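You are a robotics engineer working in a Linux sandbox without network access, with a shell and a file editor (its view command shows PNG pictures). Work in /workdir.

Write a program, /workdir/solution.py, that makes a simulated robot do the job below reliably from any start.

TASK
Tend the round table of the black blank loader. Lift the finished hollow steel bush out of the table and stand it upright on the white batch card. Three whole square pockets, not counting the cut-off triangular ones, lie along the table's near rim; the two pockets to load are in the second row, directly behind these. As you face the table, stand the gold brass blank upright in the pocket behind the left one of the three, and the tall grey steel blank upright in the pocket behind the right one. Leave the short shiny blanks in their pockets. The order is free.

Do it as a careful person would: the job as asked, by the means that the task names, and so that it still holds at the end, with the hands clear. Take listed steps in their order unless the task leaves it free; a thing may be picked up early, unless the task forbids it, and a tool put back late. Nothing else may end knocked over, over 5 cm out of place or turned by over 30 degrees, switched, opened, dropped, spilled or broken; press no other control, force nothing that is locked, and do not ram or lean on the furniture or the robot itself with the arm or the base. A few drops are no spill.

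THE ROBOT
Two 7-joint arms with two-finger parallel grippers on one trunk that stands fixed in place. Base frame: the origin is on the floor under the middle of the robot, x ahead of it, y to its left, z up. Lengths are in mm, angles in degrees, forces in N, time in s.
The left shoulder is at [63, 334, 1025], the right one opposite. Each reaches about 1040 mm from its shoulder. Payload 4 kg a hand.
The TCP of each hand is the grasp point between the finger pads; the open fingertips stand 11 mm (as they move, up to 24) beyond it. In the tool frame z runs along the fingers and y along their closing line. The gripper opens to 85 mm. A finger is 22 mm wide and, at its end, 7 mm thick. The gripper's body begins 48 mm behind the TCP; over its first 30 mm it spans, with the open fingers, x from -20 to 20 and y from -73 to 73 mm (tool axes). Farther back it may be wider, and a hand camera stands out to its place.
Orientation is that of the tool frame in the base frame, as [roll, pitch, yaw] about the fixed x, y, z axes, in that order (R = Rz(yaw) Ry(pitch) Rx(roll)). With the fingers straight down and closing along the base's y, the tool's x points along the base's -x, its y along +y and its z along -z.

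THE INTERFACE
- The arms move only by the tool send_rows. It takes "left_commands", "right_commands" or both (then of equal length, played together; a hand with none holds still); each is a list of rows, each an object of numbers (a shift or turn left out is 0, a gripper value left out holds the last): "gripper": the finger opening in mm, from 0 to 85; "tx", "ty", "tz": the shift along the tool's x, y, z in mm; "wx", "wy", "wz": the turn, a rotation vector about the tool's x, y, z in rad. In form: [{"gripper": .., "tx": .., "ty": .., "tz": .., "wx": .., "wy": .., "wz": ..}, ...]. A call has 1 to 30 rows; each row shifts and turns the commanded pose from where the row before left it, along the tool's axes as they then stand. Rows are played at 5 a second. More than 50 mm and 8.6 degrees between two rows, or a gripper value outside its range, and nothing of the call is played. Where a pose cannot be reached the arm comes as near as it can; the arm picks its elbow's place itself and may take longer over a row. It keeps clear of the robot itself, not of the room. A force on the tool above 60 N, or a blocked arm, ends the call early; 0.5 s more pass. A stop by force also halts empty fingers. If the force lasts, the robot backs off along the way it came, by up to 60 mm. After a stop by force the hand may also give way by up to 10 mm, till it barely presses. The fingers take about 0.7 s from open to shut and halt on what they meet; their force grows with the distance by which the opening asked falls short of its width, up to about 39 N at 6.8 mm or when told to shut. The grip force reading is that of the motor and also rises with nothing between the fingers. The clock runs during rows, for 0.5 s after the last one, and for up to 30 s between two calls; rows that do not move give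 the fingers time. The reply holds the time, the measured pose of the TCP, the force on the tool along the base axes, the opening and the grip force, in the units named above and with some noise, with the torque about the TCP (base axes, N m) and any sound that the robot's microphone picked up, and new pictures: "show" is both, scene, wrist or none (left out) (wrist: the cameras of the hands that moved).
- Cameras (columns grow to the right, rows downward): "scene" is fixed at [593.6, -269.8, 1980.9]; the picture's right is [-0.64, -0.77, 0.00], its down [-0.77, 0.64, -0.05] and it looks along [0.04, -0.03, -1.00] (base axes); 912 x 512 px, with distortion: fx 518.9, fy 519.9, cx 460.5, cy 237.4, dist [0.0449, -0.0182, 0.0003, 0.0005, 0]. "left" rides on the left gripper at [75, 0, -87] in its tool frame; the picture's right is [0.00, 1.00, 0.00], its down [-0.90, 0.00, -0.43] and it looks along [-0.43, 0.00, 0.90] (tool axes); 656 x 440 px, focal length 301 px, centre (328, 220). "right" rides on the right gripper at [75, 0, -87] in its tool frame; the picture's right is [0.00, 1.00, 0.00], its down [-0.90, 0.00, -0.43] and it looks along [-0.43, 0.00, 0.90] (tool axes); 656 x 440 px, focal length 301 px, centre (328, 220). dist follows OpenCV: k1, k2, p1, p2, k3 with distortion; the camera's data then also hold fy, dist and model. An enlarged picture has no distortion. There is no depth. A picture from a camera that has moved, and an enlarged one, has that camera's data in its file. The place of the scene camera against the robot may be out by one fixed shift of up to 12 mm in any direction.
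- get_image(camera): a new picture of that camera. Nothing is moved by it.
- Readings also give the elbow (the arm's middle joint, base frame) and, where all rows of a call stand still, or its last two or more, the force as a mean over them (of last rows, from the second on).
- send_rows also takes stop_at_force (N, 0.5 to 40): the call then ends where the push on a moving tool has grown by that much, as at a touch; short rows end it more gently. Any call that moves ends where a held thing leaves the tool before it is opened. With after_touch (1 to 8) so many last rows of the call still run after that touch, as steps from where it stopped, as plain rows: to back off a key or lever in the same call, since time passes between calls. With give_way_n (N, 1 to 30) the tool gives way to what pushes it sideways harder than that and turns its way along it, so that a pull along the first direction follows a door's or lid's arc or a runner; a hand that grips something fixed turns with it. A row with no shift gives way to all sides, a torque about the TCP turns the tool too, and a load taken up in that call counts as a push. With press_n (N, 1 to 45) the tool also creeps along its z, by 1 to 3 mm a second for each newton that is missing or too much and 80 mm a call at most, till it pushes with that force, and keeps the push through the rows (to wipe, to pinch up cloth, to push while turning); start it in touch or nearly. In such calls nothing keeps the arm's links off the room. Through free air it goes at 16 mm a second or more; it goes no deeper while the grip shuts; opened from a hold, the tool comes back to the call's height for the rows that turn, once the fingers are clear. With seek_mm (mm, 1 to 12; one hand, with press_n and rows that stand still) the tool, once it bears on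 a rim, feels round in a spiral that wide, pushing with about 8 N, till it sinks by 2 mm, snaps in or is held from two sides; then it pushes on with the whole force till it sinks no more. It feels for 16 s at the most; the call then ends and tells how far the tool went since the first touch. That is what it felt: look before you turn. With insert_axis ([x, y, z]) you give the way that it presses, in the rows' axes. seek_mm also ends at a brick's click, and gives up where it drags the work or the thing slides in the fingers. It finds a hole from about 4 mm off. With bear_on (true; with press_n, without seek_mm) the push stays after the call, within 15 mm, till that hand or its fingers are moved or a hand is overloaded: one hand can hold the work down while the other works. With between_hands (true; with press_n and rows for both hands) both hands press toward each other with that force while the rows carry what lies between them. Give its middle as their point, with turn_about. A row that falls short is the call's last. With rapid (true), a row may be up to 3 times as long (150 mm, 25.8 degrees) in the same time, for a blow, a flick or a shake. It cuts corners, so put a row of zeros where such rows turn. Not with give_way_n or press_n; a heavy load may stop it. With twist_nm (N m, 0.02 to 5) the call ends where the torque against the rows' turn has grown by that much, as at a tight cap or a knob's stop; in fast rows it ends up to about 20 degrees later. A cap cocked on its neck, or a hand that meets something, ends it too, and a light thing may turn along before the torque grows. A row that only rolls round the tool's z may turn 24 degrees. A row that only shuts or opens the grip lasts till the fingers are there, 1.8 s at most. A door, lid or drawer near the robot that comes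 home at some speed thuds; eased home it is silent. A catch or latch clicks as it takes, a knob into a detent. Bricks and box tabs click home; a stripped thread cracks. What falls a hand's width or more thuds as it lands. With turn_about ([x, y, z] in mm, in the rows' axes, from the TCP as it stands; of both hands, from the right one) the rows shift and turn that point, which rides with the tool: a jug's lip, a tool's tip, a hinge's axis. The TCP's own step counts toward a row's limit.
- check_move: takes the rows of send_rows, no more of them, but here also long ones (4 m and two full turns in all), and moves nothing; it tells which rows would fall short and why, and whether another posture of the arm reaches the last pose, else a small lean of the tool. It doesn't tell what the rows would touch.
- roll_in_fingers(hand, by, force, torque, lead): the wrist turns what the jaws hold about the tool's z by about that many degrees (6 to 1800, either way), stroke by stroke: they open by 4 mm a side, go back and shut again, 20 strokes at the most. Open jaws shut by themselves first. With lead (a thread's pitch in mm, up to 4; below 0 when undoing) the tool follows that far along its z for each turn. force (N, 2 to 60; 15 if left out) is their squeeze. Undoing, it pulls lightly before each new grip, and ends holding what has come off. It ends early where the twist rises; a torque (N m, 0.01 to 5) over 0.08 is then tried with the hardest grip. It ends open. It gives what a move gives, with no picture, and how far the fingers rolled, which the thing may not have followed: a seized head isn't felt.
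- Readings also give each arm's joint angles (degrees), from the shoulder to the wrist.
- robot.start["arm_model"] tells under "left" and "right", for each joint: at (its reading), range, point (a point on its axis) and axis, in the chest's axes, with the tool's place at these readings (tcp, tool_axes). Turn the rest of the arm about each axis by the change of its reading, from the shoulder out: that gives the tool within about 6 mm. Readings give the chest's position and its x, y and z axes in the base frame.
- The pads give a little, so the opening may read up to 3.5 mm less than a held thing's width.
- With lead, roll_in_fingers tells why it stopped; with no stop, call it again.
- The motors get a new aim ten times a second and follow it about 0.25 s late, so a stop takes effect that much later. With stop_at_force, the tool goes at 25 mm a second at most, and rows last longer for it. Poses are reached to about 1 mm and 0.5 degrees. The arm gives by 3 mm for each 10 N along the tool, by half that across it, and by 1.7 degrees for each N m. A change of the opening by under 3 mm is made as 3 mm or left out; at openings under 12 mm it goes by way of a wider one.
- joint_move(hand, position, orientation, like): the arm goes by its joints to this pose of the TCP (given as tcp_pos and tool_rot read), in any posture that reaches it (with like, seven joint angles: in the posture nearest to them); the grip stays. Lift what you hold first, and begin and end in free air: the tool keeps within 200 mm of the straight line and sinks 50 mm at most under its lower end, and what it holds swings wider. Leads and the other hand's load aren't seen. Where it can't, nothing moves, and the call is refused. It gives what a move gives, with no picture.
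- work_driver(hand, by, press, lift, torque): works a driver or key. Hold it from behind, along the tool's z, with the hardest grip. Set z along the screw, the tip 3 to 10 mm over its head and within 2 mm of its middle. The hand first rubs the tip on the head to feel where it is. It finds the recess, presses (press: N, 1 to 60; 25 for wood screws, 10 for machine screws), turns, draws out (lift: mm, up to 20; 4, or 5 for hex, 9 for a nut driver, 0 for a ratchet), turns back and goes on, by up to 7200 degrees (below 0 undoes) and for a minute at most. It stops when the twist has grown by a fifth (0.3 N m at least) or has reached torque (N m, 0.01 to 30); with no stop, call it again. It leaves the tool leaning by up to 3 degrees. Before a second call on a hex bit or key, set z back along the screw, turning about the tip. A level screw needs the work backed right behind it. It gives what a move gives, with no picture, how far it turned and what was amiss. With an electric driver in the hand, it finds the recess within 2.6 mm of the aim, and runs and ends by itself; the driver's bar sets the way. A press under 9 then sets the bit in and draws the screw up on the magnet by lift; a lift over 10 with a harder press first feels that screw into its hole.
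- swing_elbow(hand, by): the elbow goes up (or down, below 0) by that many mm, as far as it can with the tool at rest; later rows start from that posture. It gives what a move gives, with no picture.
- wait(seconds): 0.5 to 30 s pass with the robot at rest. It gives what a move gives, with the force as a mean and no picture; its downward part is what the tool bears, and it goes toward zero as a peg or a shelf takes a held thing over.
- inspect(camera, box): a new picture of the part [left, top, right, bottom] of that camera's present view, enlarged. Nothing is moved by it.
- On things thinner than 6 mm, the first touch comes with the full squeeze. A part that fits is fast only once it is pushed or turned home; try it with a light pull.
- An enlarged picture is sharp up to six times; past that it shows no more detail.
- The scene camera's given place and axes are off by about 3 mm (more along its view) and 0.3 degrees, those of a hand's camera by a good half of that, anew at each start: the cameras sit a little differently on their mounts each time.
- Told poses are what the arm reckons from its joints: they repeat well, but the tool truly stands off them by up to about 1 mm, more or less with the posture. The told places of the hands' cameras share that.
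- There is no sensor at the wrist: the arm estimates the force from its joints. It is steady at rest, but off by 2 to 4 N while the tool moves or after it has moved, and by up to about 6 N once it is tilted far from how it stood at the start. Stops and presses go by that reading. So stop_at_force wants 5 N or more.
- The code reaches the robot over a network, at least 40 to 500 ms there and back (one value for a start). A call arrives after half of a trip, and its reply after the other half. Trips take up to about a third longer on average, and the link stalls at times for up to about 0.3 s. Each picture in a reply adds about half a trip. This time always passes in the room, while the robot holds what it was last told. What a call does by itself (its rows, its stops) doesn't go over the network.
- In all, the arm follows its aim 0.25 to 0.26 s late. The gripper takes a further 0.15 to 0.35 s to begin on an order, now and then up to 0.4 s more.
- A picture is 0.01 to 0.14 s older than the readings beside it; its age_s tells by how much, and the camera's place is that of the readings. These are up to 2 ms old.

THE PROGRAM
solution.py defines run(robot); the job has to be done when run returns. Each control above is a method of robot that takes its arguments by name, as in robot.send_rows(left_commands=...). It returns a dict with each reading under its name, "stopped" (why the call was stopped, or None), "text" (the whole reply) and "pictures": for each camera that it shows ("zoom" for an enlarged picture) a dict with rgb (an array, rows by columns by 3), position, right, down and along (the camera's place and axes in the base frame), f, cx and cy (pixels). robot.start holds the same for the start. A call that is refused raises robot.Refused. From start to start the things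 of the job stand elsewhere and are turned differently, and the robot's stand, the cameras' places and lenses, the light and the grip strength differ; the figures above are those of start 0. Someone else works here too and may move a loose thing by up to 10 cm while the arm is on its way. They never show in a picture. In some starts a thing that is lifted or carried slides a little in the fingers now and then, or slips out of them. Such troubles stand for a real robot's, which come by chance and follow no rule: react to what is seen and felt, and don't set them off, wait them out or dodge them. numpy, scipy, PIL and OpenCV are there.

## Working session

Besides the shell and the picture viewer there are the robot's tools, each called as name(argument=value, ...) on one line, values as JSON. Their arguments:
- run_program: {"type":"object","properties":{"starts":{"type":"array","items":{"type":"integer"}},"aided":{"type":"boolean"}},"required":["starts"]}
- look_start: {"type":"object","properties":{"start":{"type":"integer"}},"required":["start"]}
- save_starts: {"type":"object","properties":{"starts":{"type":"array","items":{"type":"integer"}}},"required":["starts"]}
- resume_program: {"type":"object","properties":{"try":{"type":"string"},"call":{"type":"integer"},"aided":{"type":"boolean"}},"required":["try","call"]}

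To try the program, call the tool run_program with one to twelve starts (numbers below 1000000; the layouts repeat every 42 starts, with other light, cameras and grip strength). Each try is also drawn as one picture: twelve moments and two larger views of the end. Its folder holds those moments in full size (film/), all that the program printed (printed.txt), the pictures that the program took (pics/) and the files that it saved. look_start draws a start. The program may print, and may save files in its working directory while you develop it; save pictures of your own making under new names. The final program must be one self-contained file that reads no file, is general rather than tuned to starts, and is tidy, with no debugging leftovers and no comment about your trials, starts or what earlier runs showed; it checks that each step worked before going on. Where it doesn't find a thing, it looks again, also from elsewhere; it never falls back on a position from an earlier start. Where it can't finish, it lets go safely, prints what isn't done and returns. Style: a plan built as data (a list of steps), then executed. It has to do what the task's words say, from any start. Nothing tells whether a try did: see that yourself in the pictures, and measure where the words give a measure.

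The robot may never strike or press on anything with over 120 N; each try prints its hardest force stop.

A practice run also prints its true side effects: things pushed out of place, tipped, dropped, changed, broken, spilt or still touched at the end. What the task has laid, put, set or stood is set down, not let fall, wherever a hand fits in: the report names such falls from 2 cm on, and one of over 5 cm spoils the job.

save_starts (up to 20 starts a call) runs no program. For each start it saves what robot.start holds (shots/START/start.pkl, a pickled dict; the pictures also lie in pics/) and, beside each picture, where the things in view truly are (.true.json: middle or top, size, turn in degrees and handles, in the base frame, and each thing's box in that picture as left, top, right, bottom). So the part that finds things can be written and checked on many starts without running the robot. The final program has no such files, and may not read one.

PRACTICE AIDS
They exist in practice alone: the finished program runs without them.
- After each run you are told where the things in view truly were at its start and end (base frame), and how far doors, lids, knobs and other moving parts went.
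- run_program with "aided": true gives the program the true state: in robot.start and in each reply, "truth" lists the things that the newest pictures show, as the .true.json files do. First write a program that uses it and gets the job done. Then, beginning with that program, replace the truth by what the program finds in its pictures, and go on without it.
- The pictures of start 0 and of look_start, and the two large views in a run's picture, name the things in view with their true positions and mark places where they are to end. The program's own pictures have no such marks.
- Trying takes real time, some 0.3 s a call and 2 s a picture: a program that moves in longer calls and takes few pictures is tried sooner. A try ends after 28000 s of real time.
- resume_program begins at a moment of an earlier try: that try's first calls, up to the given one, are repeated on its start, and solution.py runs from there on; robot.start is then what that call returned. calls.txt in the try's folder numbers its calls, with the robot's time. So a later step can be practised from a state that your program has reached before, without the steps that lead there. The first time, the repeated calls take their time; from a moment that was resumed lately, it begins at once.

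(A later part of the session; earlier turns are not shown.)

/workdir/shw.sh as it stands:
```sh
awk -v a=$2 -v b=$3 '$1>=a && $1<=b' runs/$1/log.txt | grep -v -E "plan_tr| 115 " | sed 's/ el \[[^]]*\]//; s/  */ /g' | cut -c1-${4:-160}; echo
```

run_program(starts=[12,84,85,86,87,88,89,90,91,92,93,94], aided=true)

```text
start 12: the program ran to its end; ended at 528 s after 310 calls; force stops 0; side effects: none; picture: runs/014_start12/film.png
truly, at the start (base frame, mm): turned bush middle [739.0, -265.0, 932.0], turned 0.0 degrees; batch card middle [560.0, 151.0, 821.0], turned -2.0 degrees; steel blank middle [583.0, 275.0, 850.0], turned -36.0 degrees; second loading pocket top [757.0, -452.0, 916.0], turned -180.0 degrees; brass blank middle [568.0, 430.0, 860.0], turned -75.0 degrees; first loading pocket top [757.0, -268.0, 916.0], turned -180.0 degrees
truly, at the end (base frame, mm): turned bush middle [562.0, 147.0, 842.0], turned 10.0 degrees; batch card middle [560.0, 151.0, 821.0], turned -2.0 degrees; steel blank middle [750.0, -452.0, 946.0], turned -110.0 degrees; second loading pocket top [757.0, -452.0, 916.0], turned -180.0 degrees; brass blank middle [747.0, -268.0, 955.0], turned -59.0 degrees; first loading pocket top [757.0, -268.0, 916.0], turned -180.0 degrees

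start 84: the program ran to its end; ended at 308 s after 216 calls; force stops 0; side effects: none; picture: runs/014_start84/film.png
truly, at the start (base frame, mm): turned bush middle [739.0, -265.0, 932.0], turned 0.0 degrees; batch card middle [570.0, 37.0, 821.0], turned 90.0 degrees; steel blank middle [576.0, 154.0, 850.0], turned 87.0 degrees; second loading pocket top [757.0, -452.0, 916.0], turned -180.0 degrees; brass blank middle [573.0, 232.0, 860.0], turned -13.0 degrees; first loading pocket top [757.0, -268.0, 916.0], turned -180.0 degrees
truly, at the end (base frame, mm): turned bush middle [570.0, 36.0, 842.0], turned 20.0 degrees; batch card middle [570.0, 37.0, 821.0], turned 90.0 degrees; steel blank middle [749.0, -454.0, 945.0], turned 29.0 degrees; second loading pocket top [757.0, -452.0, 916.0], turned -180.0 degrees; brass blank middle [746.0, -267.0, 955.0], turned -29.0 degrees; first loading pocket top [757.0, -268.0, 916.0], turned -180.0 degrees

start 85: the program ran to its end; ended at 290 s after 215 calls; force stops 0; side effects: none; picture: runs/014_start85/film.png
truly, at the start (base frame, mm): turned bush middle [739.0, -265.0, 932.0], turned 0.0 degrees; batch card middle [570.0, 55.0, 821.0], turned 90.0 degrees; steel blank middle [590.0, 197.0, 850.0], turned 26.0 degrees; second loading pocket top [757.0, -452.0, 916.0], turned -180.0 degrees; brass blank middle [571.0, 322.0, 860.0], turned 77.0 degrees; first loading pocket top [757.0, -268.0, 916.0], turned -180.0 degrees
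truly, at the end (base frame, mm): turned bush middle [568.0, 59.0, 842.0], turned 5.0 degrees; batch card middle [570.0, 55.0, 821.0], turned 90.0 degrees; steel blank middle [749.0, -451.0, 945.0], turned -34.0 degrees; second loading pocket top [757.0, -452.0, 916.0], turned -180.0 degrees; brass blank middle [748.0, -265.0, 955.0], turned 68.0 degrees; first loading pocket top [757.0, -268.0, 916.0], turned -180.0 degrees

start 86: the program ran to its end; ended at 323 s after 234 calls; force stops 0; side effects: none; picture: runs/014_start86/film.png
truly, at the start (base frame, mm): turned bush middle [739.0, -265.0, 932.0], turned 0.0 degrees; batch card middle [570.0, 51.0, 821.0], turned 90.0 degrees; steel blank middle [577.0, 146.0, 850.0], turned 126.0 degrees; second loading pocket top [757.0, -452.0, 916.0], turned -180.0 degrees; brass blank middle [568.0, 267.0, 860.0], turned -140.0 degrees; first loading pocket top [757.0, -268.0, 916.0], turned -180.0 degrees
truly, at the end (base frame, mm): turned bush middle [568.0, 52.0, 842.0], turned 1.0 degrees; batch card middle [570.0, 51.0, 821.0], turned 90.0 degrees; steel blank middle [749.0, -454.0, 945.0], turned 66.0 degrees; second loading pocket top [757.0, -452.0, 916.0], turned -180.0 degrees; brass blank middle [745.0, -267.0, 954.0], turned -154.0 degrees; first loading pocket top [757.0, -268.0, 916.0], turned -180.0 degrees

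start 87: the program ran to its end; ended at 416 s after 235 calls; force stops 0; side effects: none; picture: runs/014_start87/film.png
truly, at the start (base frame, mm): turned bush middle [789.0, -265.0, 932.0], turned 0.0 degrees; batch card middle [619.0, 27.0, 821.0], turned 89.0 degrees; steel blank middle [638.0, 183.0, 850.0], turned -115.0 degrees; second loading pocket top [807.0, -452.0, 916.0], turned -180.0 degrees; brass blank middle [642.0, 328.0, 860.0], turned -95.0 degrees; first loading pocket top [807.0, -268.0, 916.0], turned -180.0 degrees
truly, at the end (base frame, mm): turned bush middle [617.0, 26.0, 842.0], turned 19.0 degrees; batch card middle [619.0, 27.0, 821.0], turned 89.0 degrees; steel blank middle [800.0, -452.0, 946.0], turned -146.0 degrees; second loading pocket top [807.0, -452.0, 916.0], turned -180.0 degrees; brass blank middle [797.0, -269.0, 955.0], turned -100.0 degrees; first loading pocket top [807.0, -268.0, 916.0], turned -180.0 degrees

start 88: the program ran to its end; ended at 353 s after 227 calls; force stops 0; side effects: none; picture: runs/014_start88/film.png
truly, at the start (base frame, mm): turned bush middle [739.0, -265.0, 932.0], turned 0.0 degrees; batch card middle [573.0, 130.0, 821.0], turned 75.0 degrees; steel blank middle [563.0, 311.0, 850.0], turned -36.0 degrees; second loading pocket top [757.0, -452.0, 916.0], turned -180.0 degrees; brass blank middle [580.0, 406.0, 860.0], turned 85.0 degrees; first loading pocket top [757.0, -268.0, 916.0], turned -180.0 degrees
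truly, at the end (base frame, mm): turned bush middle [574.0, 130.0, 842.0], turned 5.0 degrees; batch card middle [573.0, 130.0, 821.0], turned 75.0 degrees; steel blank middle [750.0, -454.0, 945.0], turned -83.0 degrees; second loading pocket top [757.0, -452.0, 916.0], turned -180.0 degrees; brass blank middle [747.0, -270.0, 955.0], turned 74.0 degrees; first loading pocket top [757.0, -268.0, 916.0], turned -180.0 degrees

start 89: the program ran to its end; ended at 440 s after 254 calls; force stops 0; side effects: none; picture: runs/014_start89/film.png
truly, at the start (base frame, mm): turned bush middle [739.0, -215.0, 932.0], turned 0.0 degrees; batch card middle [570.0, 95.0, 821.0], turned 90.0 degrees; steel blank middle [558.0, 193.0, 850.0], turned 71.0 degrees; second loading pocket top [757.0, -402.0, 916.0], turned -180.0 degrees; brass blank middle [539.0, 355.0, 860.0], turned -112.0 degrees; first loading pocket top [757.0, -218.0, 916.0], turned -180.0 degrees
truly, at the end (base frame, mm): turned bush middle [570.0, 98.0, 842.0], turned 37.0 degrees; batch card middle [570.0, 95.0, 821.0], turned 90.0 degrees; steel blank middle [749.0, -399.0, 945.0], turned 14.0 degrees; second loading pocket top [757.0, -402.0, 916.0], turned -180.0 degrees; brass blank middle [747.0, -213.0, 955.0], turned -121.0 degrees; first loading pocket top [757.0, -218.0, 916.0], turned -180.0 degrees

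start 90: the program ran to its end; ended at 417 s after 242 calls; force stops 0; side effects: none; picture: runs/014_start90/film.png
truly, at the start (base frame, mm): turned bush middle [739.0, -315.0, 932.0], turned 0.0 degrees; batch card middle [625.0, 76.0, 821.0], turned 173.0 degrees; steel blank middle [551.0, 286.0, 850.0], turned -9.0 degrees; second loading pocket top [757.0, -502.0, 916.0], turned -180.0 degrees; brass blank middle [555.0, 356.0, 860.0], turned 24.0 degrees; first loading pocket top [757.0, -318.0, 916.0], turned -180.0 degrees
truly, at the end (base frame, mm): turned bush middle [626.0, 75.0, 842.0], turned -10.0 degrees; batch card middle [625.0, 76.0, 821.0], turned 173.0 degrees; steel blank middle [750.0, -503.0, 945.0], turned -58.0 degrees; second loading pocket top [757.0, -502.0, 916.0], turned -180.0 degrees; brass blank middle [747.0, -318.0, 955.0], turned 11.0 degrees; first loading pocket top [757.0, -318.0, 916.0], turned -180.0 degrees

start 91: the program ran to its end; ended at 351 s after 241 calls; force stops 0; side effects: none; picture: runs/014_start91/film.png
truly, at the start (base frame, mm): turned bush middle [739.0, -265.0, 932.0], turned 0.0 degrees; batch card middle [570.0, 98.0, 821.0], turned 90.0 degrees; steel blank middle [587.0, 258.0, 850.0], turned -3.0 degrees; second loading pocket top [757.0, -452.0, 916.0], turned -180.0 degrees; brass blank middle [601.0, 367.0, 860.0], turned -22.0 degrees; first loading pocket top [757.0, -268.0, 916.0], turned -180.0 degrees
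truly, at the end (base frame, mm): turned bush middle [570.0, 100.0, 842.0], turned 7.0 degrees; batch card middle [570.0, 98.0, 821.0], turned 90.0 degrees; steel blank middle [749.0, -452.0, 945.0], turned -72.0 degrees; second loading pocket top [757.0, -452.0, 916.0], turned -180.0 degrees; brass blank middle [748.0, -269.0, 955.0], turned -33.0 degrees; first loading pocket top [757.0, -268.0, 916.0], turned -180.0 degrees

start 92: the program ran to its end; ended at 409 s after 285 calls; force stops 0; side effects: none; picture: runs/014_start92/film.png
truly, at the start (base frame, mm): turned bush middle [739.0, -265.0, 932.0], turned 0.0 degrees; batch card middle [566.0, 167.0, 821.0], turned -14.0 degrees; steel blank middle [570.0, 253.0, 850.0], turned 0.0 degrees; second loading pocket top [757.0, -452.0, 916.0], turned -180.0 degrees; brass blank middle [561.0, 329.0, 860.0], turned 142.0 degrees; first loading pocket top [757.0, -268.0, 916.0], turned -180.0 degrees
truly, at the end (base frame, mm): turned bush middle [567.0, 170.0, 842.0], turned 11.0 degrees; batch card middle [566.0, 167.0, 821.0], turned -14.0 degrees; steel blank middle [749.0, -452.0, 945.0], turned -38.0 degrees; second loading pocket top [757.0, -452.0, 916.0], turned -180.0 degrees; brass blank middle [733.0, -267.0, 951.0], turned 173.0 degrees

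start 93: the program ran to its end; ended at 394 s after 288 calls; force stops 0; side effects: none; picture: runs/014_start93/film.png
truly, at the start (base frame, mm): turned bush middle [739.0, -315.0, 932.0], turned 0.0 degrees; batch card middle [586.0, 71.0, 821.0], turned -57.0 degrees; steel blank middle [562.0, 187.0, 850.0], turned -54.0 degrees; second loading pocket top [757.0, -502.0, 916.0], turned -180.0 degrees; brass blank middle [553.0, 401.0, 860.0], turned -94.0 degrees; first loading pocket top [757.0, -318.0, 916.0], turned -180.0 degrees
truly, at the end (base frame, mm): turned bush middle [587.0, 74.0, 842.0], turned -1.0 degrees; batch card middle [586.0, 71.0, 821.0], turned -57.0 degrees; steel blank middle [751.0, -503.0, 946.0], turned -85.0 degrees; second loading pocket top [757.0, -502.0, 916.0], turned -180.0 degrees; brass blank middle [747.0, -317.0, 955.0], turned -104.0 degrees; first loading pocket top [757.0, -318.0, 916.0], turned -180.0 degrees

start 94: the program ran to its end; ended at 488 s after 348 calls; force stops 0; side effects: none; picture: runs/014_start94/film.png
truly, at the start (base frame, mm): turned bush middle [739.0, -315.0, 932.0], turned 0.0 degrees; batch card middle [570.0, 15.0, 821.0], turned 90.0 degrees; steel blank middle [561.0, 115.0, 850.0], turned -121.0 degrees; second loading pocket top [757.0, -502.0, 916.0], turned -180.0 degrees; brass blank middle [558.0, 230.0, 860.0], turned 99.0 degrees; first loading pocket top [757.0, -318.0, 916.0], turned -180.0 degrees
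truly, at the end (base frame, mm): turned bush middle [571.0, 17.0, 842.0], turned -37.0 degrees; batch card middle [570.0, 15.0, 821.0], turned 90.0 degrees; steel blank middle [749.0, -504.0, 945.0], turned -169.0 degrees; second loading pocket top [757.0, -502.0, 916.0], turned -180.0 degrees; brass blank middle [747.0, -319.0, 955.0], turned 100.0 degrees; first loading pocket top [757.0, -318.0, 916.0], turned -180.0 degrees
```

```bash
cd /workdir; python lg.py runs/014_* | cut -c1-200 | grep -v swings
```

```text
== runs/014_start12
  42.8 CHOSE steel blank right up [-178.9 634.4 -96. ] [ 0. -92. 0.] 13.8
  68.2 MOVED steel blank [-174. 635. -66.] [-108. 614. -66.] 0 -39.0
  71.8 CHOSE steel blank right up [-108.9 616.1 -96. ] [ 0. -92. 0.] 14.1
  88.3  held pic 11 0.92 d [-0.3  0.5 -5.5] ang 0.5 #35 at [-157.   569.9  -43.4] [-3.5  0.1 -4.9] tilt 0/0
 111.4  held pic 21 0.94 d [ -5.    0.5 -11.7] ang 0.7 #55 at [-209.1   77.   -37.2] [ -7.3   0.1 -11.7] tilt 0/0
 118.1 CHOSE steel blank right up [-207.8 75.2 -96. ] [ 0. -92. 0.] 13.0
 160.2 CHOSE bush right up [-13.1 94.2 -3.5] [-203. -325. -96.] 14.1
 220.9 CHOSE brass blank left up [-189.1 790.8 -96. ] [ 0. 92. 0.] 11.8
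 289.9  held pic 75 0.92 d [ -1.8  -0.2 -43.5] ang 0.2 #175 at [-208.2  142.7  -10.7] [ -7.2   0.  -42.6] tilt 4/0
 289.9 PRINT brass blank to the left pocket: the brass blank has slid off the pads
 357.5 CHOSE brass blank right up [-202.2 140.3 -96. ] [ 0. 92. 0.] 8.1
 395.2  held pic 88 0.88 d [-0.2 -0.3 -5.4] ang 0.2 #226 at [-140.5  140.2   35.4] [-3.1  0.2 -4.8] tilt 15/15
 416.8 CHOSE bush right up [-203.3 -326.1 -96. ] [-197. 509.9 -94. ] 12.0
 432.6  held pic 100 0.96 d [  0.5  -0.  -10.5] ang 0.0 #252 at [-210.3 -325.4  -54.6] [ -2.8  -0.2 -10.9] tilt 0/0
 439.9 CHOSE bush right up [-203.2 -327.8 -96. ] [-197. 509.9 -94. ] 12.0
   steel blank [ 1. -92. 30.8] 15 brass blank [ 0.4 92. 40.3] 15 bush [ 2. -4. 21.] 0
== runs/014_start84
  38.8 CHOSE steel blank right up [-181.3 513.2 -96. ] [ 0. -92. 0.] 13.2
 110.0 CHOSE bush right up [-11.4 96.2 -3.1] [-203. -325. -96.] 14.8
 166.0 CHOSE brass blank right up [-184.2 594. -96. ] [ 0. 92. 0.] 8.9
 228.6 CHOSE bush right up [-202.3 -325.2 -96. ] [-187.2 395.5 -94. ] 13.5
   steel blank [ -0.2 -94. 30.1] 15 brass blank [-0.5 93. 40.5] 15 bush [ 0. -1. 21.] 0
== runs/014_start85
  39.9 CHOSE steel blank right up [-172.5 557.7 -96. ] [ 0. -92. 0.] 13.1
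 108.7 CHOSE bush right up [-11.2 95. -3. ] [-203. -325. -96.] 14.5
 160.6 CHOSE brass blank right up [-189.7 683.9 -96. ] [ 0. 92. 0.] 9.2
 222.7 CHOSE bush right up [-201.4 -325.9 -96. ] [-191.8 415.8 -94. ] 12.6
   steel blank [ -0.2 -91. 30.1] 15 brass blank [ 1.4 95. 40. ] 15 bush [-2. 4. 21.] 0
== runs/014_start86
  62.8 CHOSE steel blank right up [-180. 503.9 -96. ] [ 0. -92. 0.] 13.0
 134.6 CHOSE bush right up [-13.1 93.7 -3.5] [-203. -325. -96.] 14.8
 191.0 CHOSE brass blank right up [-188.7 623.8 -96. ] [ 0. 92. 0.] 9.0
 252.7 CHOSE bush right up [-202.9 -325.4 -96. ] [-187.6 409.4 -94. ] 13.3
   steel blank [ -0.2 -94. 30.1] 15 brass blank [-1.8 93. 39.8] 15 bush [-2. 1. 21.] 0
== runs/014_start87
  51.3 CHOSE steel blank right up [-170.8 542.7 -96. ] [ 0. -92. 0.] 9.2
  79.5 MOVED steel blank [-169. 543. -66.] [-90. 573. -66.] 0 -112.0
  83.6 CHOSE steel blank right up [-88.1 573.5 -96. ] [ 0. -92. 0.] 10.5
 159.4 FORCED fell short
 165.7 FORCED fell short
 165.7 CHOSE bush right up [-11.4 95.9 -3. ] [-203. -325. -96.] 9.7
 232.0 CHOSE brass blank right up [-165.8 690.3 -96. ] [ 0. 92. 0.] 9.1
 316.7 CHOSE bush right up [-201.9 -326.2 -96. ] [-189.5 387.2 -94. ] 8.7
   steel blank [ 1. -92. 30.8] 15 brass blank [ 0.4 91. 40.3] 15 bush [-2. -1. 21.] 0
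== runs/014_start88
  43.9 CHOSE steel blank right up [-194.7 672.5 -96. ] [ 0. -92. 0.] 14.3
 134.6 CHOSE bush right up [-12.2 95.4 -3.3] [-203. -325. -96.] 14.5
 193.7 CHOSE brass blank right up [-176.9 766.8 -96. ] [ 0. 92. 0.] 14.2
 271.6 CHOSE bush right up [-202.2 -326.3 -96. ] [-183.9 491.1 -94. ] 12.3
   steel blank [ 0.7 -94. 29.8] 15 brass blank [ 0.4 90. 40.3] 15 bush [ 1. 0. 21.] 0
== runs/014_start89
  40.9 CHOSE steel blank right up [-198.1 500.4 -96. ] [ 0. -92. 0.] 12.5
  86.8 CHOSE steel blank right up [-204.4 502.3 -96. ] [ 0. -92. 0.] 12.5
 120.7  held pic 25 0.97 d [-1.   0.7 -5.8] ang 0.0 #62 at [-209.4  271.7  -41.2] [ 0.6  1.  -6.3] tilt 1/0
 165.4 CHOSE bush right up [-12.2 95.5 -3.3] [-203. -325. -96.] 14.9
 233.8 CHOSE brass blank right up [-219. 662.7 -96. ] [ 0. 92. 0.] 8.8
 320.9 CHOSE bush right up [-201.7 -321.9 -96. ] [-187.6 403.8 -94. ] 13.1
 338.1 MOVED turned bush [-204. -321. -76.] [-201. -319. -76.] 0 -46.0
 340.1  held pic 88 0.98 d [ -0.3  -0.1 -10.9] ang 0.0 #199 at [-205.8 -316.3  -55. ] [  1.2   1.3 -10.5] tilt 0/0
 348.7 CHOSE bush right up [-199.5 -319.8 -96. ] [-187.6 403.8 -94. ] 13.1
   steel blank [ -0.2 -89. 30.1] 15 brass blank [ 0.4 97. 40.3] 15 bush [ 0. 3. 21.] 0
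== runs/014_start90
  44.5 CHOSE steel blank right up [-205.7 693.1 -96. ] [ 0. -92. 0.] 12.9
  79.7  held pic 8 0.96 d [ -2.1  -0.  -11.6] ang 0.5 #30 at [-207.9  688.9  -43.1] [ -0.3   0.6 -11.2] tilt 0/0
  81.9 FORCED fell short
  87.5 FORCED fell short
  87.5 CHOSE steel blank right up [-206.4 692.4 -96. ] [ 0. -92. 0.] 12.9
 163.4 CHOSE bush right up [-11.9 95.9 -3.2] [-203. -325. -96.] 13.8
 227.7 CHOSE brass blank right up [-203. 767.1 -96. ] [ 0. 92. 0.] 10.2
 314.9 CHOSE bush right up [-202.2 -325.3 -96. ] [-131.8 484.8 -94. ] 12.5
   steel blank [ 0.7 -93. 29.8] 15 brass blank [ 0.4 92. 40.3] 15 bush [ 1. -1. 21.] 0
== runs/014_start91
  44.2 CHOSE steel blank right up [-174.8 620.2 -96. ] [ 0. -92. 0.] 13.6
 123.2 CHOSE bush right up [-13.2 95.5 -3.5] [-203. -325. -96.] 14.4
 183.1 CHOSE brass blank right up [-160.4 726.5 -96. ] [ 0. 92. 0.] 11.5
 256.4 CHOSE bush right up [-202.9 -324.8 -96. ] [-189.9 461.1 -94. ] 12.1
 273.9  held pic 80 0.95 d [  2.7  -0.2 -11.7] ang 0.0 #186 at [-209.3 -235.   -54.1] [  1.8   0.4 -11.4] tilt 0/0
 281.1 CHOSE bush right up [-199.8 -236.3 -96. ] [-189.9 461.1 -94. ] 12.0
   steel blank [ -0.2 -92. 30.1] 15 brass blank [ 1.4 91. 40. ] 15 bush [ 0. 2. 21.] 0
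== runs/014_start92
  41.4 CHOSE steel blank right up [-192.3 613.5 -96. ] [ 0. -92. 0.] 13.7
  78.5  held pic 14 0.96 d [  2.7  -0.1 -12.5] ang 0.8 #40 at [-209.4  334.3  -40.1] [  2.1   0.1 -12.4] tilt 0/0
  84.6 CHOSE steel blank right up [-199.9 334.6 -96. ] [ 0. -92. 0.] 13.2
 132.3 CHOSE bush right up [-11.8 95.9 -3.2] [-203. -325. -96.] 14.5
 182.9 CHOSE brass blank right up [-199.2 690.9 -96. ] [ 0. 92. 0.] 9.2
 228.2  #170 [-188.1  134.    27.6] az 50 ln 63 F [-5.2 -2.2 -0.5] STOP  the held thing left the tool; the 
 231.5 PRINT brass blank to the left pocket: the brass blank slipped out of the fingers
 270.8 CHOSE brass blank right up [-199.8 138.9 -96. ] [ 0. 92. 0.] 8.1
 322.1 CHOSE bush right up [-201.8 -325.2 -96. ] [-192.9 528.6 -94. ] 12.3
   steel blank [ -0.2 -92. 30.1] 15 brass blank [-14.1 93. 40. ] 15 bush [ 1. 3. 21.] 0
== runs/014_start93
  40.7 CHOSE steel blank right up [-193.2 596.8 -96. ] [ 0. -92. 0.] 12.6
  63.7 MOVED steel blank [-195. 597. -66.] [-96. 600. -66.] 0 -50.0
  66.9 CHOSE steel blank right up [-93.9 600.9 -96. ] [ 0. -92. 0.] 13.2
  99.1  held pic 20 0.92 d [ -0.9  -0.1 -12.2] ang 0.0 #57 at [-205.6  150.5  -41. ] [  0.5  -0.7 -13.3] tilt 0/0
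 105.0 CHOSE steel blank right up [-202.9 154.2 -96. ] [ 0. -92. 0.] 13.8
 127.0  held pic 30 0.97 d [ -3.9  -0.5 -12.2] ang 0.2 #79 at [-206.2  -40.8  -40. ] [ -1.8  -1.7 -12.5] tilt 0/0
 132.8 CHOSE steel blank right up [-206.5 -44.5 -96. ] [ 0. -92. 0.] 8.8
 148.4  held pic 37 0.91 d [-1.6 -0.8 -9.4] ang 0.2 #95 at [-211.7  -46.9  -42. ] [ -0.7  -1.  -10.5] tilt 0/0
 154.3 CHOSE steel blank right up [-207.2 -45.4 -96. ] [ 0. -92. 0.] 8.8
 186.7 CHOSE bush right up [-12.1 96. -3.2] [-203. -325. -96.] 13.8
 200.9  held pic 58 0.99 d [-3.8  0.  -3.4] ang 0.0 #141 at [-16.5  88.4  43.6] [-2.9 -1.  -2.7] tilt 15/15
 239.4 CHOSE brass blank right up [-202.9 813.4 -96. ] [ 0. 92. 0.] 12.2
 309.8 CHOSE bush right up [-201.6 -326.9 -96. ] [-169.6 485.1 -94. ] 11.9
   steel blank [ 2. -93. 30.5] 15 brass blank [ 0.4 93. 40.3] 15 bush [ 1. 3. 21.] 0
== runs/014_start94
  46.4 CHOSE steel blank right up [-197.7 526.8 -96. ] [ 0. -92. 0.] 12.1
 116.0 CHOSE bush right up [-13.8 94.1 -3.7] [-203. -325. -96.] 13.4
 138.6  held pic 38 0.95 d [-8.4  0.4 -9.9] ang 0.2 #93 at [-99.  120.8  46.7] [-10.2   0.3  -8.4] tilt 15/15
 154.1 CHOSE bush right up [ 1.2 90.6 0.3] [-203. -325. -96.] 13.2
 194.0  held pic 61 0.93 d [ -5.3  -0.8 -11.1] ang 0.0 #142 at [-208.9 -308.3  -40.2] [ -8.7   0.3 -12.3] tilt 0/0
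 199.0 PRINT bush to the ledge: the bush slipped out of the fingers
 260.8 CHOSE brass blank right up [-200. 640.6 -96. ] [ 0. 92. 0.] 9.1
 316.8 CHOSE brass blank right up [-201.9 299.8 -96. ] [ 0. 92. 0.] 9.6
 335.4  held pic 91 0.84 d [ -4.    0.  -11.2] ang 0.0 #224 at [-209.6  215.7  -40.8] [ -6.4   0.1 -11.7] tilt 0/0
 341.9 CHOSE brass blank right up [-207.9 212.3 -96. ] [ 0. 92. 0.] 9.4
 380.6 CHOSE bush right up [-214.7 -310.3 -96. ] [-187.2 429.2 -94. ] 12.5
 400.5  held pic 115 0.94 d [ -1.6   0.4 -10.9] ang 0.2 #276 at [-210.2 -138.4  -54.4] [ -3.4   0.5 -11.1] tilt 0/0
 407.0 CHOSE bush right up [-205. -139. -96.] [-187.2 429.2 -94. ] 12.3
 420.7  held pic 123 0.94 d [ -3.2   0.2 -11.1] ang 0.0 #293 at [-208.3  -53.1  -54.7] [ -4.8   0.3 -10.8] tilt 0/0
 427.3 CHOSE bush right up [-206.3 -53.2 -96. ] [-187.2 429.2 -94. ] 12.0
   steel blank [ -0.2 -94. 30.1] 15 brass blank [ 0.4 91. 40.3] 15 bush [ 1. 2. 21.] 0
```

View /workdir/runs/014_start92/film.png

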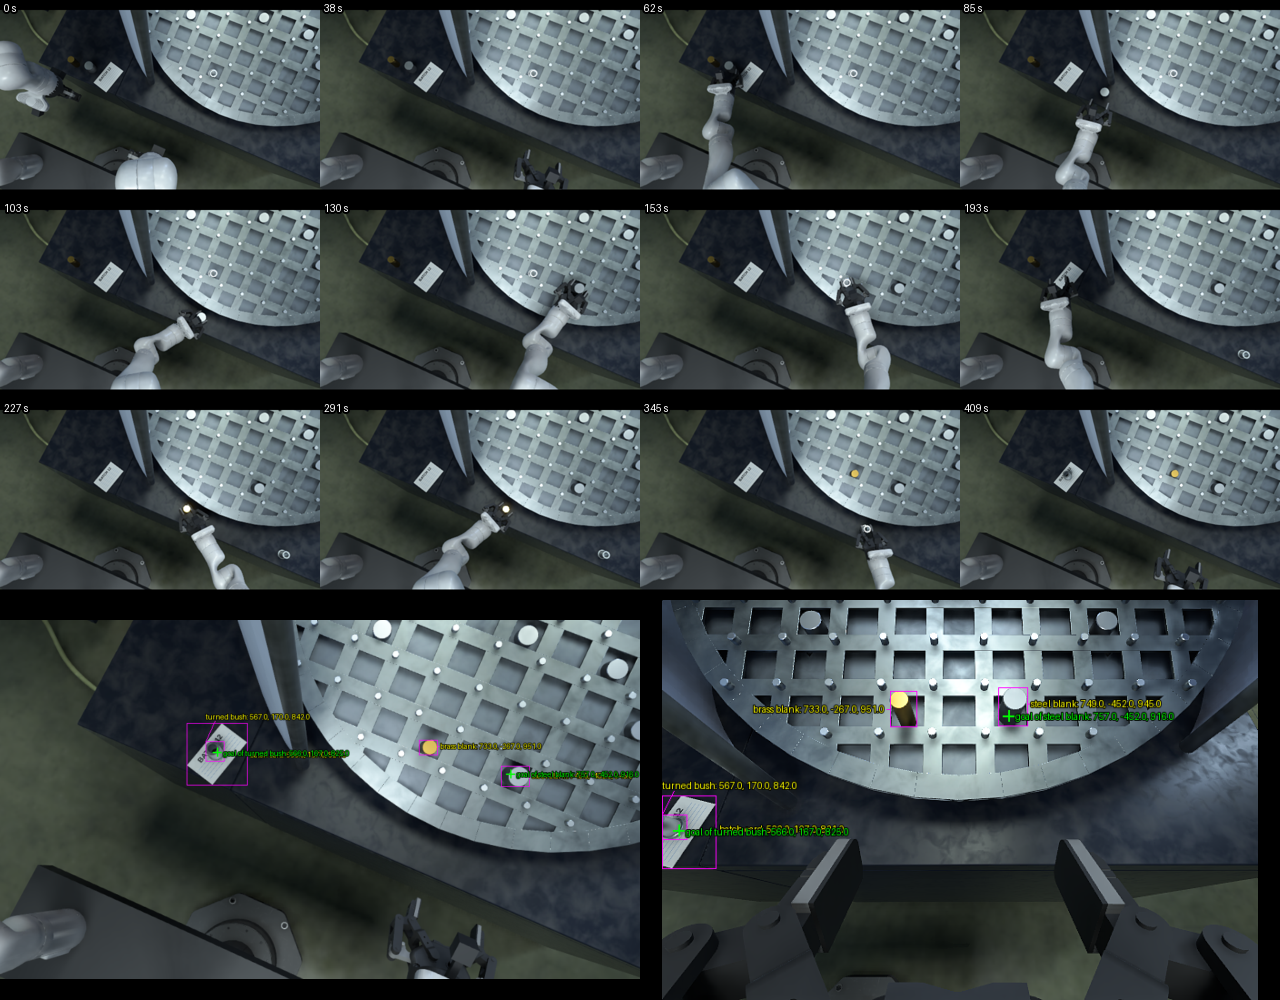

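```bash
cd /workdir && sh shw.sh 014_start92 300 326 230; sh shw.sh 014_start92 220 235 230
```

```text
 301.1 #213 r send 10 [-139.9 140. 35.2] az -14 ln 66 g 29.6 F [-2.5 -0.7 -1.8] q [ 38 34 8 128 -53 -50 11] HELDERR [-2. 1.1 -3.3] tilt 10/10 
 301.9 #214 r send 1 [-139. 139.6 34.7] az -13 ln 70 g 29.6 F [-3.2 -3.3 -2.9] q [ 38 37 8 129 -50 -58 4] HELDERR [-1.2 0.6 -3.3] tilt 15/15 
 301.9 find_held pic 87 0.86 d [-0.6 -0.4 -3. ] ang 0.2 (0.4s)
 303.4 #216 r send 1 [-140.6 139.9 37.5] az -13 ln 71 g 29.6 F [-0.7 -1.9 -1.4] q [ 39 37 8 130 -50 -58 4] HELDERR [-0.9 0.6 -0. ] tilt 15/15 
 303.4 find_held pic 88 0.83 d [-0. -0.3 -0.1] ang 0.0 (0.5s)
 306.1 #218 r send 7 [-96.5 138.7 49. ] az -9 ln 71 g 29.6 F [-3.9 -0.1 -2.3] q [ 33 36 9 125 -39 -53 5] HELDERR [-1.4 1.8 -0.5] tilt 15/15 
 306.1 find_held pic 89 0.81 d [ 0. 0.1 -0.3] ang 0.0 (0.5s)
 308.2 #220 r send 4 [-87.1 118.2 51.2] az -4 ln 71 g 29.6 F [-2.3 -1.1 -1.9] q [ 25 36 9 128 -25 -54 1] HELDERR [-1.6 2. -0.6] tilt 16/15 
 308.2 find_held pic 90 0.85 d [-0.3 -0.2 0.3] ang 0.0 (0.5s)
 310.4 #222 r send 4 [-67.4 107.7 57.2] az 0 ln 71 g 29.6 F [-3. -1.9 -2.1] q [ 19 35 8 126 -13 -52 0] HELDERR [-1.2 1.5 -0.7] tilt 16/15 
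 310.4 find_held pic 91 0.88 d [-0.3 0.1 -0.1] ang 0.0 (0.4s)
 313.7 #224 r send 7 [-22.6 92.4 69.4] az 0 ln 71 g 29.6 F [-3.7 -1.8 -1.7] q [ 15 36 9 118 -10 -44 -1] HELDERR [-1. 2. -1.] tilt 16/15 
 313.7 find_held pic 92 0.85 d [-0.3 -0.1 -0.1] ang 0.0 (0.5s)
 317.5 #226 r send 12 [-16.2 92.6 45. ] az 0 ln 71 g 29.6 F [-4.1 -2.3 -1.2] q [ 15 40 8 117 -9 -47 -2] HELDERR [-1.2 1.9 -0.5] tilt 15/15 STOP : the force on the tool changed by as mu 
 317.5 find_held pic 93 0.92 d [-0.4 0. 0. ] ang 0.7 (0.5s)
 319.5 #228 r send 1 [-16.2 92.6 45.1] az 0 ln 71 g 50.1 F [-3.6 -1.8 2. ] q [ 15 40 8 117 -9 -48 -2] HELDERR [-15.8 1.8 -0.8] tilt 15/15 
 322.1 #229 r send 9 [-87.6 92.7 104.2] az 0 ln 71 g 50.1 F [-4.6 -0.4 2.7] q [ 18 26 9 128 -12 -45 2] 
 322.1 find_card pic 94 0.00 (0.0s)
 322.1 find_upright pic 94 brass blank 15 0.76 [-24.6 92.4 34.8] ax [-0.3 -0. 1. ] err [ 1. -1.6 -0.2] (0.3s)
 322.1 CHOSE bush right up [-201.8 -325.2 -96. ] [-192.9 528.6 -94. ] 12.3

 221.3 #162 r send 6 [-206.7 246.2 -43.8] az 50 ln 63 g 29.6 F [-2.9 -3.3 -3.7] q [-18 48 -26 131 43 -47 13] HELDERR [0.1 2. 1.5] tilt 0/0 
 221.3 find_held pic 70 0.86 d [-0.5 -0.2 0.4] ang 0.2 (0.3s)
 223.6 #164 r send 6 [-206.6 156.4 -45.2] az 50 ln 63 g 29.6 F [-2.3 -0.8 -3.6] q [-34 49 -26 129 64 -43 4] HELDERR [1. 2.2 0.9] tilt 0/0 
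 223.6 find_held pic 71 0.92 d [-0.5 -0.2 0.1] ang 0.2 (0.3s)
 225.1 #166 r send 2 [-206.5 133.8 -43.7] az 50 ln 63 g 29.6 F [-5.2 -1.3 -4. ] q [-38 48 -26 128 70 -43 1] HELDERR [0.7 1.9 1.4] tilt 0/0 
 225.1 find_held pic 72 0.88 d [-0.8 -0.6 -0.1] ang 0.2 (0.3s)
 226.6 #168 r send 2 [-206. 134. -14.7] az 50 ln 63 g 29.6 F [-4.3 -2.3 -5. ] q [-39 44 -28 128 74 -41 -6] HELDERR [0.3 2.1 1.4] tilt 0/0 
 226.6 find_held pic 73 0.96 d [-0.6 -0.5 0.5] ang 0.2 (0.3s)
 228.2 #170 r send 10 [-188.1 134. 27.6] az 50 ln 63 g 0.0 F [-5.2 -2.2 -0.5] q [-40 38 -32 124 81 -38 -20] HELDERR [ -8.6 14.2 -81.9] tilt 0/0 STOP the held thing left the tool; the comma 
 229.9 #172 r send 1 [-188. 134.3 27.8] az 50 ln 63 g 50.4 F [-5.2 -4.2 0.2] q [-40 38 -32 124 81 -38 -20] 
 231.5 #173 r send 5 [-188. 134.1 97.1] az 50 ln 63 g 50.4 F [-4.7 -3.2 -0.5] q [-43 28 -34 121 93 -40 -40] 
 231.5 PRINT brass blank to the left pocket: the brass blank slipped out of the fingers
 234.3 #174 r send 10 [-337.7 -0.8 284. ] az 1 ln 50 g 50.4 F [-2.5 -1. 2.3] q [ -66 -31 -21 116 129 -61 -123] 
```

```bash
cd /workdir && sh shw.sh 014_start12 280 360 200; sh shw.sh 014_start89 40 90 200
```

```text
 282.1 #169 l send 6 [-208.9 262.1 -43.4] az -40 ln 63 g 29.7 F [-1.1 0.9 -4.8] q [ 34 46 -10 120 -6 -50 10] HELDERR [-1.6 0.3 0.1] tilt 0/0 
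 282.1 find_held pic 72 0.85 d [ 0.3 1.6 -0.2] ang 0.0 (0.5s)
 285.1 #171 l send 6 [-207.9 172.6 -43.8] az -40 ln 63 g 29.7 F [-0.5 1.3 -5.1] q [ 45 49 -8 108 -18 -41 14] HELDERR [-1.7 0.8 -2.5] tilt 0/0 
 285.1 find_held pic 73 0.78 d [-0.5 0.5 -2.5] ang 0.0 (0.5s)
 288.0 #173 l send 2 [-208.9 141.7 -44.3] az -40 ln 63 g 29.7 F [-0.5 1.3 -5. ] q [ 48 51 -6 103 -22 -39 16] HELDERR [-2.4 0.1 -2. ] tilt 0/0 
 288.0 find_held pic 74 0.82 d [-0.6 0.4 -2.6] ang 0.0 (0.4s)
 289.9 #175 l send 2 [-208.2 142.7 -10.7] az -40 ln 63 g 29.7 F [-1.2 -0.5 -0.1] q [ 49 46 -6 103 -23 -35 18] HELDERR [ -7.2 0. -42.6] tilt 4/0 
 289.9 find_held pic 75 0.92 d [ -1.8 -0.2 -43.5] ang 0.2 (0.6s)
 289.9 PRINT brass blank to the left pocket: the brass blank has slid off the pads
 292.3 #177 l send 21 [-209. 143.2 -12.1] az -40 ln 63 g 29.7 F [-0.8 -0.6 0.7] q [ 49 47 -6 103 -23 -35 17] HELDERR [ -2.1 -0.2 -42.2] tilt 0/0 STOP the force on the tool changed by as much 
 293.7 #178 l send 21 [-209. 143.1 -12.1] az -40 ln 63 g 29.7 F [-0.6 -0.1 -1. ] q [ 49 47 -6 103 -23 -36 17] HELDERR [ -2.3 -0.2 -42.2] tilt 0/0 STOP the force on the tool changed by as much 
 295.2 #179 l send 1 [-208.9 143.1 -11.9] az -40 ln 63 g 49.9 F [-0.9 -0.4 -0.1] q [ 49 47 -6 103 -23 -36 17] HELDERR [ -2.3 -0.2 -42.4] tilt 0/0 
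 298.1 #180 l send 9 [-259.8 185.7 57.3] az -40 ln 63 g 49.9 F [-0.7 0.8 -1.4] q [ 51 33 -5 114 -27 -34 19] 
 301.7 #181 l send 10 [-302. 457.2 151.1] az -24 ln 55 g 49.9 F [-0.3 1. -0.8] q [ 45 -4 7 134 -68 -12 58] 
 305.4 #182 l send 10 [-343.7 729.8 245.7] az -7 ln 48 g 49.9 F [ 0.1 0.9 -0.6] q [ 60 -41 33 122 -136 -52 147] 
 307.2 #183 l swin 0 [-343.7 729.9 245.5] az -7 ln 48 g 49.9 F [0.2 1.3 0.6] q [ 41 -34 31 122 -155 -41 167] 
 308.7 #184 l send 4 [-360.3 839.1 282.7] az -0 ln 45 g 49.9 F [ 0.2 -0.7 -0.1] q [ 58 -46 38 109 -137 -66 159] 
 310.3 #185 l swin 0 [-360.3 838.9 283.6] az 0 ln 45 g 49.9 F [ 1.7 1.3 -1.8] q [ 42 -38 40 109 -153 -56 175] 
 320.7 #186 l join 0 [-361.2 839.7 283.9] az -0 ln 45 g 49.9 F [-0.4 0.1 -0.5] q [ 11 -26 35 110 -6 50 29] 
 324.6 find_card pic 76 0.34 [ -16.6 -360.9] err [ 182.3 -872.9 1. ] (0.3s)
 324.6 find_upright pic 76 brass blank 330 0.19 [-13.5 -53.1 56.4] ax [-0.3 -0. 1. ] err [ 191. -193.1 112.4] (0.9s)
 324.6 find_tumbled pic 76 nv1 brass blank 330 0.05 [-142.5 78.6 -81. ] ax [-0.1 -1. -0. ] err [ 62.4 -61.1 -25. ] (0.1s)
 328.5 #190 r send 7 [-340.3 0.4 284.2] az 0 ln 50 g 85.1 F [ 1.5 -2.1 0.1] q [ 0 -27 6 117 -4 40 8] 
 329.5 #191 r join 0 [-340.3 -0.3 284.6] az 0 ln 50 g 85.1 F [ 1.4 -1.8 0.3] q [ 0 -27 7 117 -4 40 9] 
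 332.8 #192 l send 9 [-270.4 622.1 170.1] az -10 ln 42 g 49.9 F [ 0.6 0.6 -0.7] q [ 10 -8 2 121 -2 25 3] 
 334.4 #193 l send 1 [-270.4 622.1 170.2] az -10 ln 42 g 84.9 F [ 0.6 0.8 -0.6] q [ 10 -8 2 121 -2 25 3] 
 334.4 find_card pic 77 0.90 [-200. 511.4] err [ 0.8 -0.2 1. ] (0.3s)
 334.4 find_upright pic 77 brass blank 330 0.19 [-251.7 537.3 -56. ] ax [0. 0. 1.] err [-45.8 397.8 -0. ] (0.4s)
 334.4 find_tumbled pic 77 nv1 brass blank 330 0.31 [-186.7 483.5 -81. ] ax [-1. 0. -0.] err [ 19.1 343.8 -25. ] (0.7s)
 338.9 #195 l send 6 [-190.6 739.8 119.2] az -0 ln 45 g 84.9 F [ 0.6 -0.1 -0.7] q [ 1 6 12 121 -45 12 52] 
 338.9 find_card pic 78 0.41 [-200. 511.] err [ 0.8 -0.6 1. ] (0.1s)
 338.9 find_upright pic 78 brass blank 330 0.24 [-163.7 580.8 -56. ] ax [0. 0. 1.] err [ 42.2 441.1 -0. ] (0.3s)
 338.9 find_tumbled pic 78 nv1 brass blank 330 0.32 [-181.1 499. -81. ] ax [-1. 0. -0.] err [ 24.7 359.3 -25. ] (0.8s)
 343.9 #197 l send 8 [-284.9 541.3 109.2] az -9 ln 28 g 84.9 F [ 0.9 -0.1 -0.8] q [ 55 2 32 116 9 35 -19] 
 343.9 find_card pic 79 1.00 [-201.5 510.2] err [-0.7 -1.4 1. ] (0.3s)
 343.9 find_upright pic 79 brass blank 330 0.21 [-250.7 496.5 -56. ] ax [0. 0. 1.] err [-44.9 357. -0. ] (0.4s)
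 343.9 find_tumbled pic 79 nv1 brass blank 330 0.41 [-221.3 480.4 -81. ] ax [-1. -0. 0.] err [-15.6 340.8 -25. ] (0.7s)
 348.6 #199 l send 10 [-348.6 790.8 255.4] az -1 ln 42 g 84.9 F [ 0.9 0. -0.8] q [ 44 -34 37 114 27 53 -10] 
 350.9 #200 l swin 0 [-348.4 791.1 255.2] az -1 ln 42 g 84.9 F [ 0.5 0.5 -1. ] q [ 8 -23 26 113 -5 48 22] 
 352.0 #201 l send 2 [-361.5 840.5 284.5] az 0 ln 45 g 84.9 F [ 0.8 0.4 -0.3] q [ 11 -25 35 109 -6 51 29] 
 353.0 #202 l join 0 [-361.2 840.5 284.2] az -0 ln 45 g 84.9 F [ 1.3 0.3 -0.1] q [ 11 -25 35 109 -6 51 29] 
 356.6 #203 r send 10 [-292.8 245.1 125.6] az 18 ln 37 g 85.1 F [-1.3 -1.4 -0.4] q [ -4 3 -39 118 26 27 -36] 
 357.5 #204 r send 1 [-288. 270.2 109.8] az 20 ln 35 g 85.1 F [-0.8 -1.6 0. ] q [ 1 8 -39 116 33 29 -43] 
 357.5 find_card pic 80 1.00 [-197. 509.9] err [ 3.8 -1.7 1. ] (0.3s)
 357.5 find_upright pic 80 brass blank 330 0.84 [-202.2 140.3 -56. ] ax [0. 0. 1.] err [ 2.8 0.6 -0. ] (0.7s)
 357.5 CHOSE brass blank right up [-202.2 140.3 -96. ] [ 0. 92. 0.] 8.1

 40.9 #12 l send 8 [-270. 619.9 169.4] az -10 ln 42 g 85.1 F [ 0.3 0.3 -1. ] q [ 16 -10 18 123 -11 26 21] 
 40.9 find_card pic 3 0.91 [-185. 401.5] err [ 1.2 -0.5 1. ] (0.2s)
 40.9 find_upright pic 3 brass blank 330 0.62 [-217. 661.9 -56. ] ax [0. 0. 1.] err [ 0.2 -0.1 0. ] (0.2s)
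 40.9 find_upright pic 3 steel blank 330 0.74 [-198.1 500.4 -66. ] ax [0. 0. 1.] err [0.2 0.5 0. ] (1.1s)
 40.9 CHOSE steel blank right up [-198.1 500.4 -96. ] [ 0. -92. 0.] 12.5
 48.1 #14 l send 8 [-357. 786.7 284.1] az -0 ln 45 g 85.1 F [-0.9 -0.9 -1.1] q [ 11 -26 35 109 -6 51 29] 
 49.2 #15 l join 0 [-356.8 786.7 284.2] az -0 ln 45 g 85.1 F [-0.8 -0.8 -1.3] q [ 11 -26 35 109 -6 51 29] 
 53.6 #16 r join 0 [-156.9 -43.1 103.8] az -0 ln 60 g 85.1 F [ 1.2 -3.4 3. ] q [ -6 13 -2 133 7 -26 -4] 
 56.7 #17 r send 10 [-213.7 239.8 60.6] az 16 ln 58 g 85.1 F [ 1.5 -4.3 1.1] q [ 37 21 -2 131 -38 -33 21] 
 59.1 #18 r send 8 [-258.8 466.2 24.7] az 30 ln 56 g 85.1 F [ 1.2 -4. 0.7] q [ 58 35 -1 110 -56 -30 35] 
 60.6 #19 r send 1 [-259.3 465.8 25. ] az 30 ln 56 g 60.4 F [ 0.9 -3.4 0.4] q [ 58 35 -1 111 -55 -30 35] 
 60.6 find_upright pic 4 steel blank 15 0.85 [-200.5 501.1 -66. ] ax [0. 0. 1.] err [-2.2 1.1 0. ] (0.2s)
 63.6 #21 r send 5 [-237.5 480.6 -29.2] az 30 ln 56 g 60.4 F [ 1. -2.6 1.6] q [ 55 43 -4 107 -48 -34 28] 
 63.6 find_upright pic 5 steel blank 15 0.86 [-200.7 500.7 -66. ] ax [0. 0. 1.] err [-2.5 0.7 0. ] (0.2s)
 67.5 #23 r send 9 [-207. 497.3 -51.6] az 30 ln 56 g 60.4 F [-0.1 -3.9 1.1] q [ 53 48 -4 101 -46 -32 29] 
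 67.5 find_upright pic 6 steel blank 15 0.84 [-200. 501.1 -66. ] ax [0. 0. 1.] err [-1.8 1.1 0. ] (0.2s)
 70.1 #25 r send 1 [-206.1 497.1 -50.9] az 31 ln 56 g 39.6 F [ 1.9 -4.2 2. ] q [ 53 48 -4 101 -46 -31 30] 
 70.1 find_held pic 7 0.89 d [ 1.8 2.8 -1.8] ang 0.0 (0.1s)
 71.9 #27 r send 1 [-206. 495.9 -46.4] az 31 ln 55 g 39.6 F [ 0.5 -4. -5.1] q [ 53 47 -4 101 -47 -30 31] HELDERR [ 0.9 0.9 -2. ] tilt 0/1 
 71.9 find_held pic 8 0.95 d [ 0.2 -0.1 3.8] ang 0.2 (0.3s)
 74.2 #29 r send 1 [-206.9 495.7 -45.7] az 30 ln 56 g 39.6 F [ 1.3 -2.4 -4.3] q [ 53 47 -4 101 -47 -32 30] HELDERR [ 0.5 1.3 -5.5] tilt 0/0 
 74.2 find_held pic 9 0.90 d [-0.2 0. -4. ] ang 0.2 (0.3s)
 76.2 #31 r send 1 [-207.8 495.8 -41.7] az 30 ln 57 g 39.6 F [ 1.9 -2.8 -5.3] q [ 53 47 -4 102 -47 -32 30] HELDERR [ 1.3 0.8 -0.6] tilt 1/0 
 76.2 find_held pic 10 0.91 d [-0.2 -0.3 -0.4] ang 0.3 (0.3s)
 78.2 #33 r send 1 [-209.8 495.9 -41.8] az 30 ln 57 g 39.6 F [ 1.2 -2.8 -5.1] q [ 54 47 -4 102 -47 -32 30] HELDERR [ 1.2 0.7 -1.5] tilt 1/0 
 78.2 find_held pic 11 0.89 d [ 0. -0.5 -0. ] ang 0.0 (0.3s)
 81.4 #35 r send 6 [-209.4 496.3 -51.2] az 30 ln 57 g 39.6 F [ 1.2 -1.6 -1.6] q [ 53 48 -4 102 -46 -33 28] HELDERR [ 1.2 1.4 -1.1] tilt 0/0 STOP the force on the tool changed by as muc 
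 81.4 find_held pic 12 0.90 d [-0.1 0. 0.2] ang 0.8 (0.4s)
 84.0 #37 r send 1 [-209.7 496.3 -51. ] az 30 ln 57 g 60.1 F [ 0.7 -1.1 0.9] q [ 53 48 -4 102 -46 -33 28] HELDERR [ 1.4 1.3 -1.3] tilt 0/0 
 86.8 #38 r send 9 [-265.1 464.5 25.7] az 30 ln 57 g 60.1 F [ 0.6 -3.6 1.1] q [ 59 34 -2 112 -55 -31 34] 
 86.8 find_card pic 13 0.59 [-187.6 403.8] err [-1.4 1.8 1. ] (0.2s)
 86.8 find_upright pic 13 steel blank 15 0.83 [-204.4 502.3 -66. ] ax [0. 0. 1.] err [-2.2 0.3 0. ] (0.2s)
 86.8 CHOSE steel blank right up [-204.4 502.3 -96. ] [ 0. -92. 0.] 12.5
```

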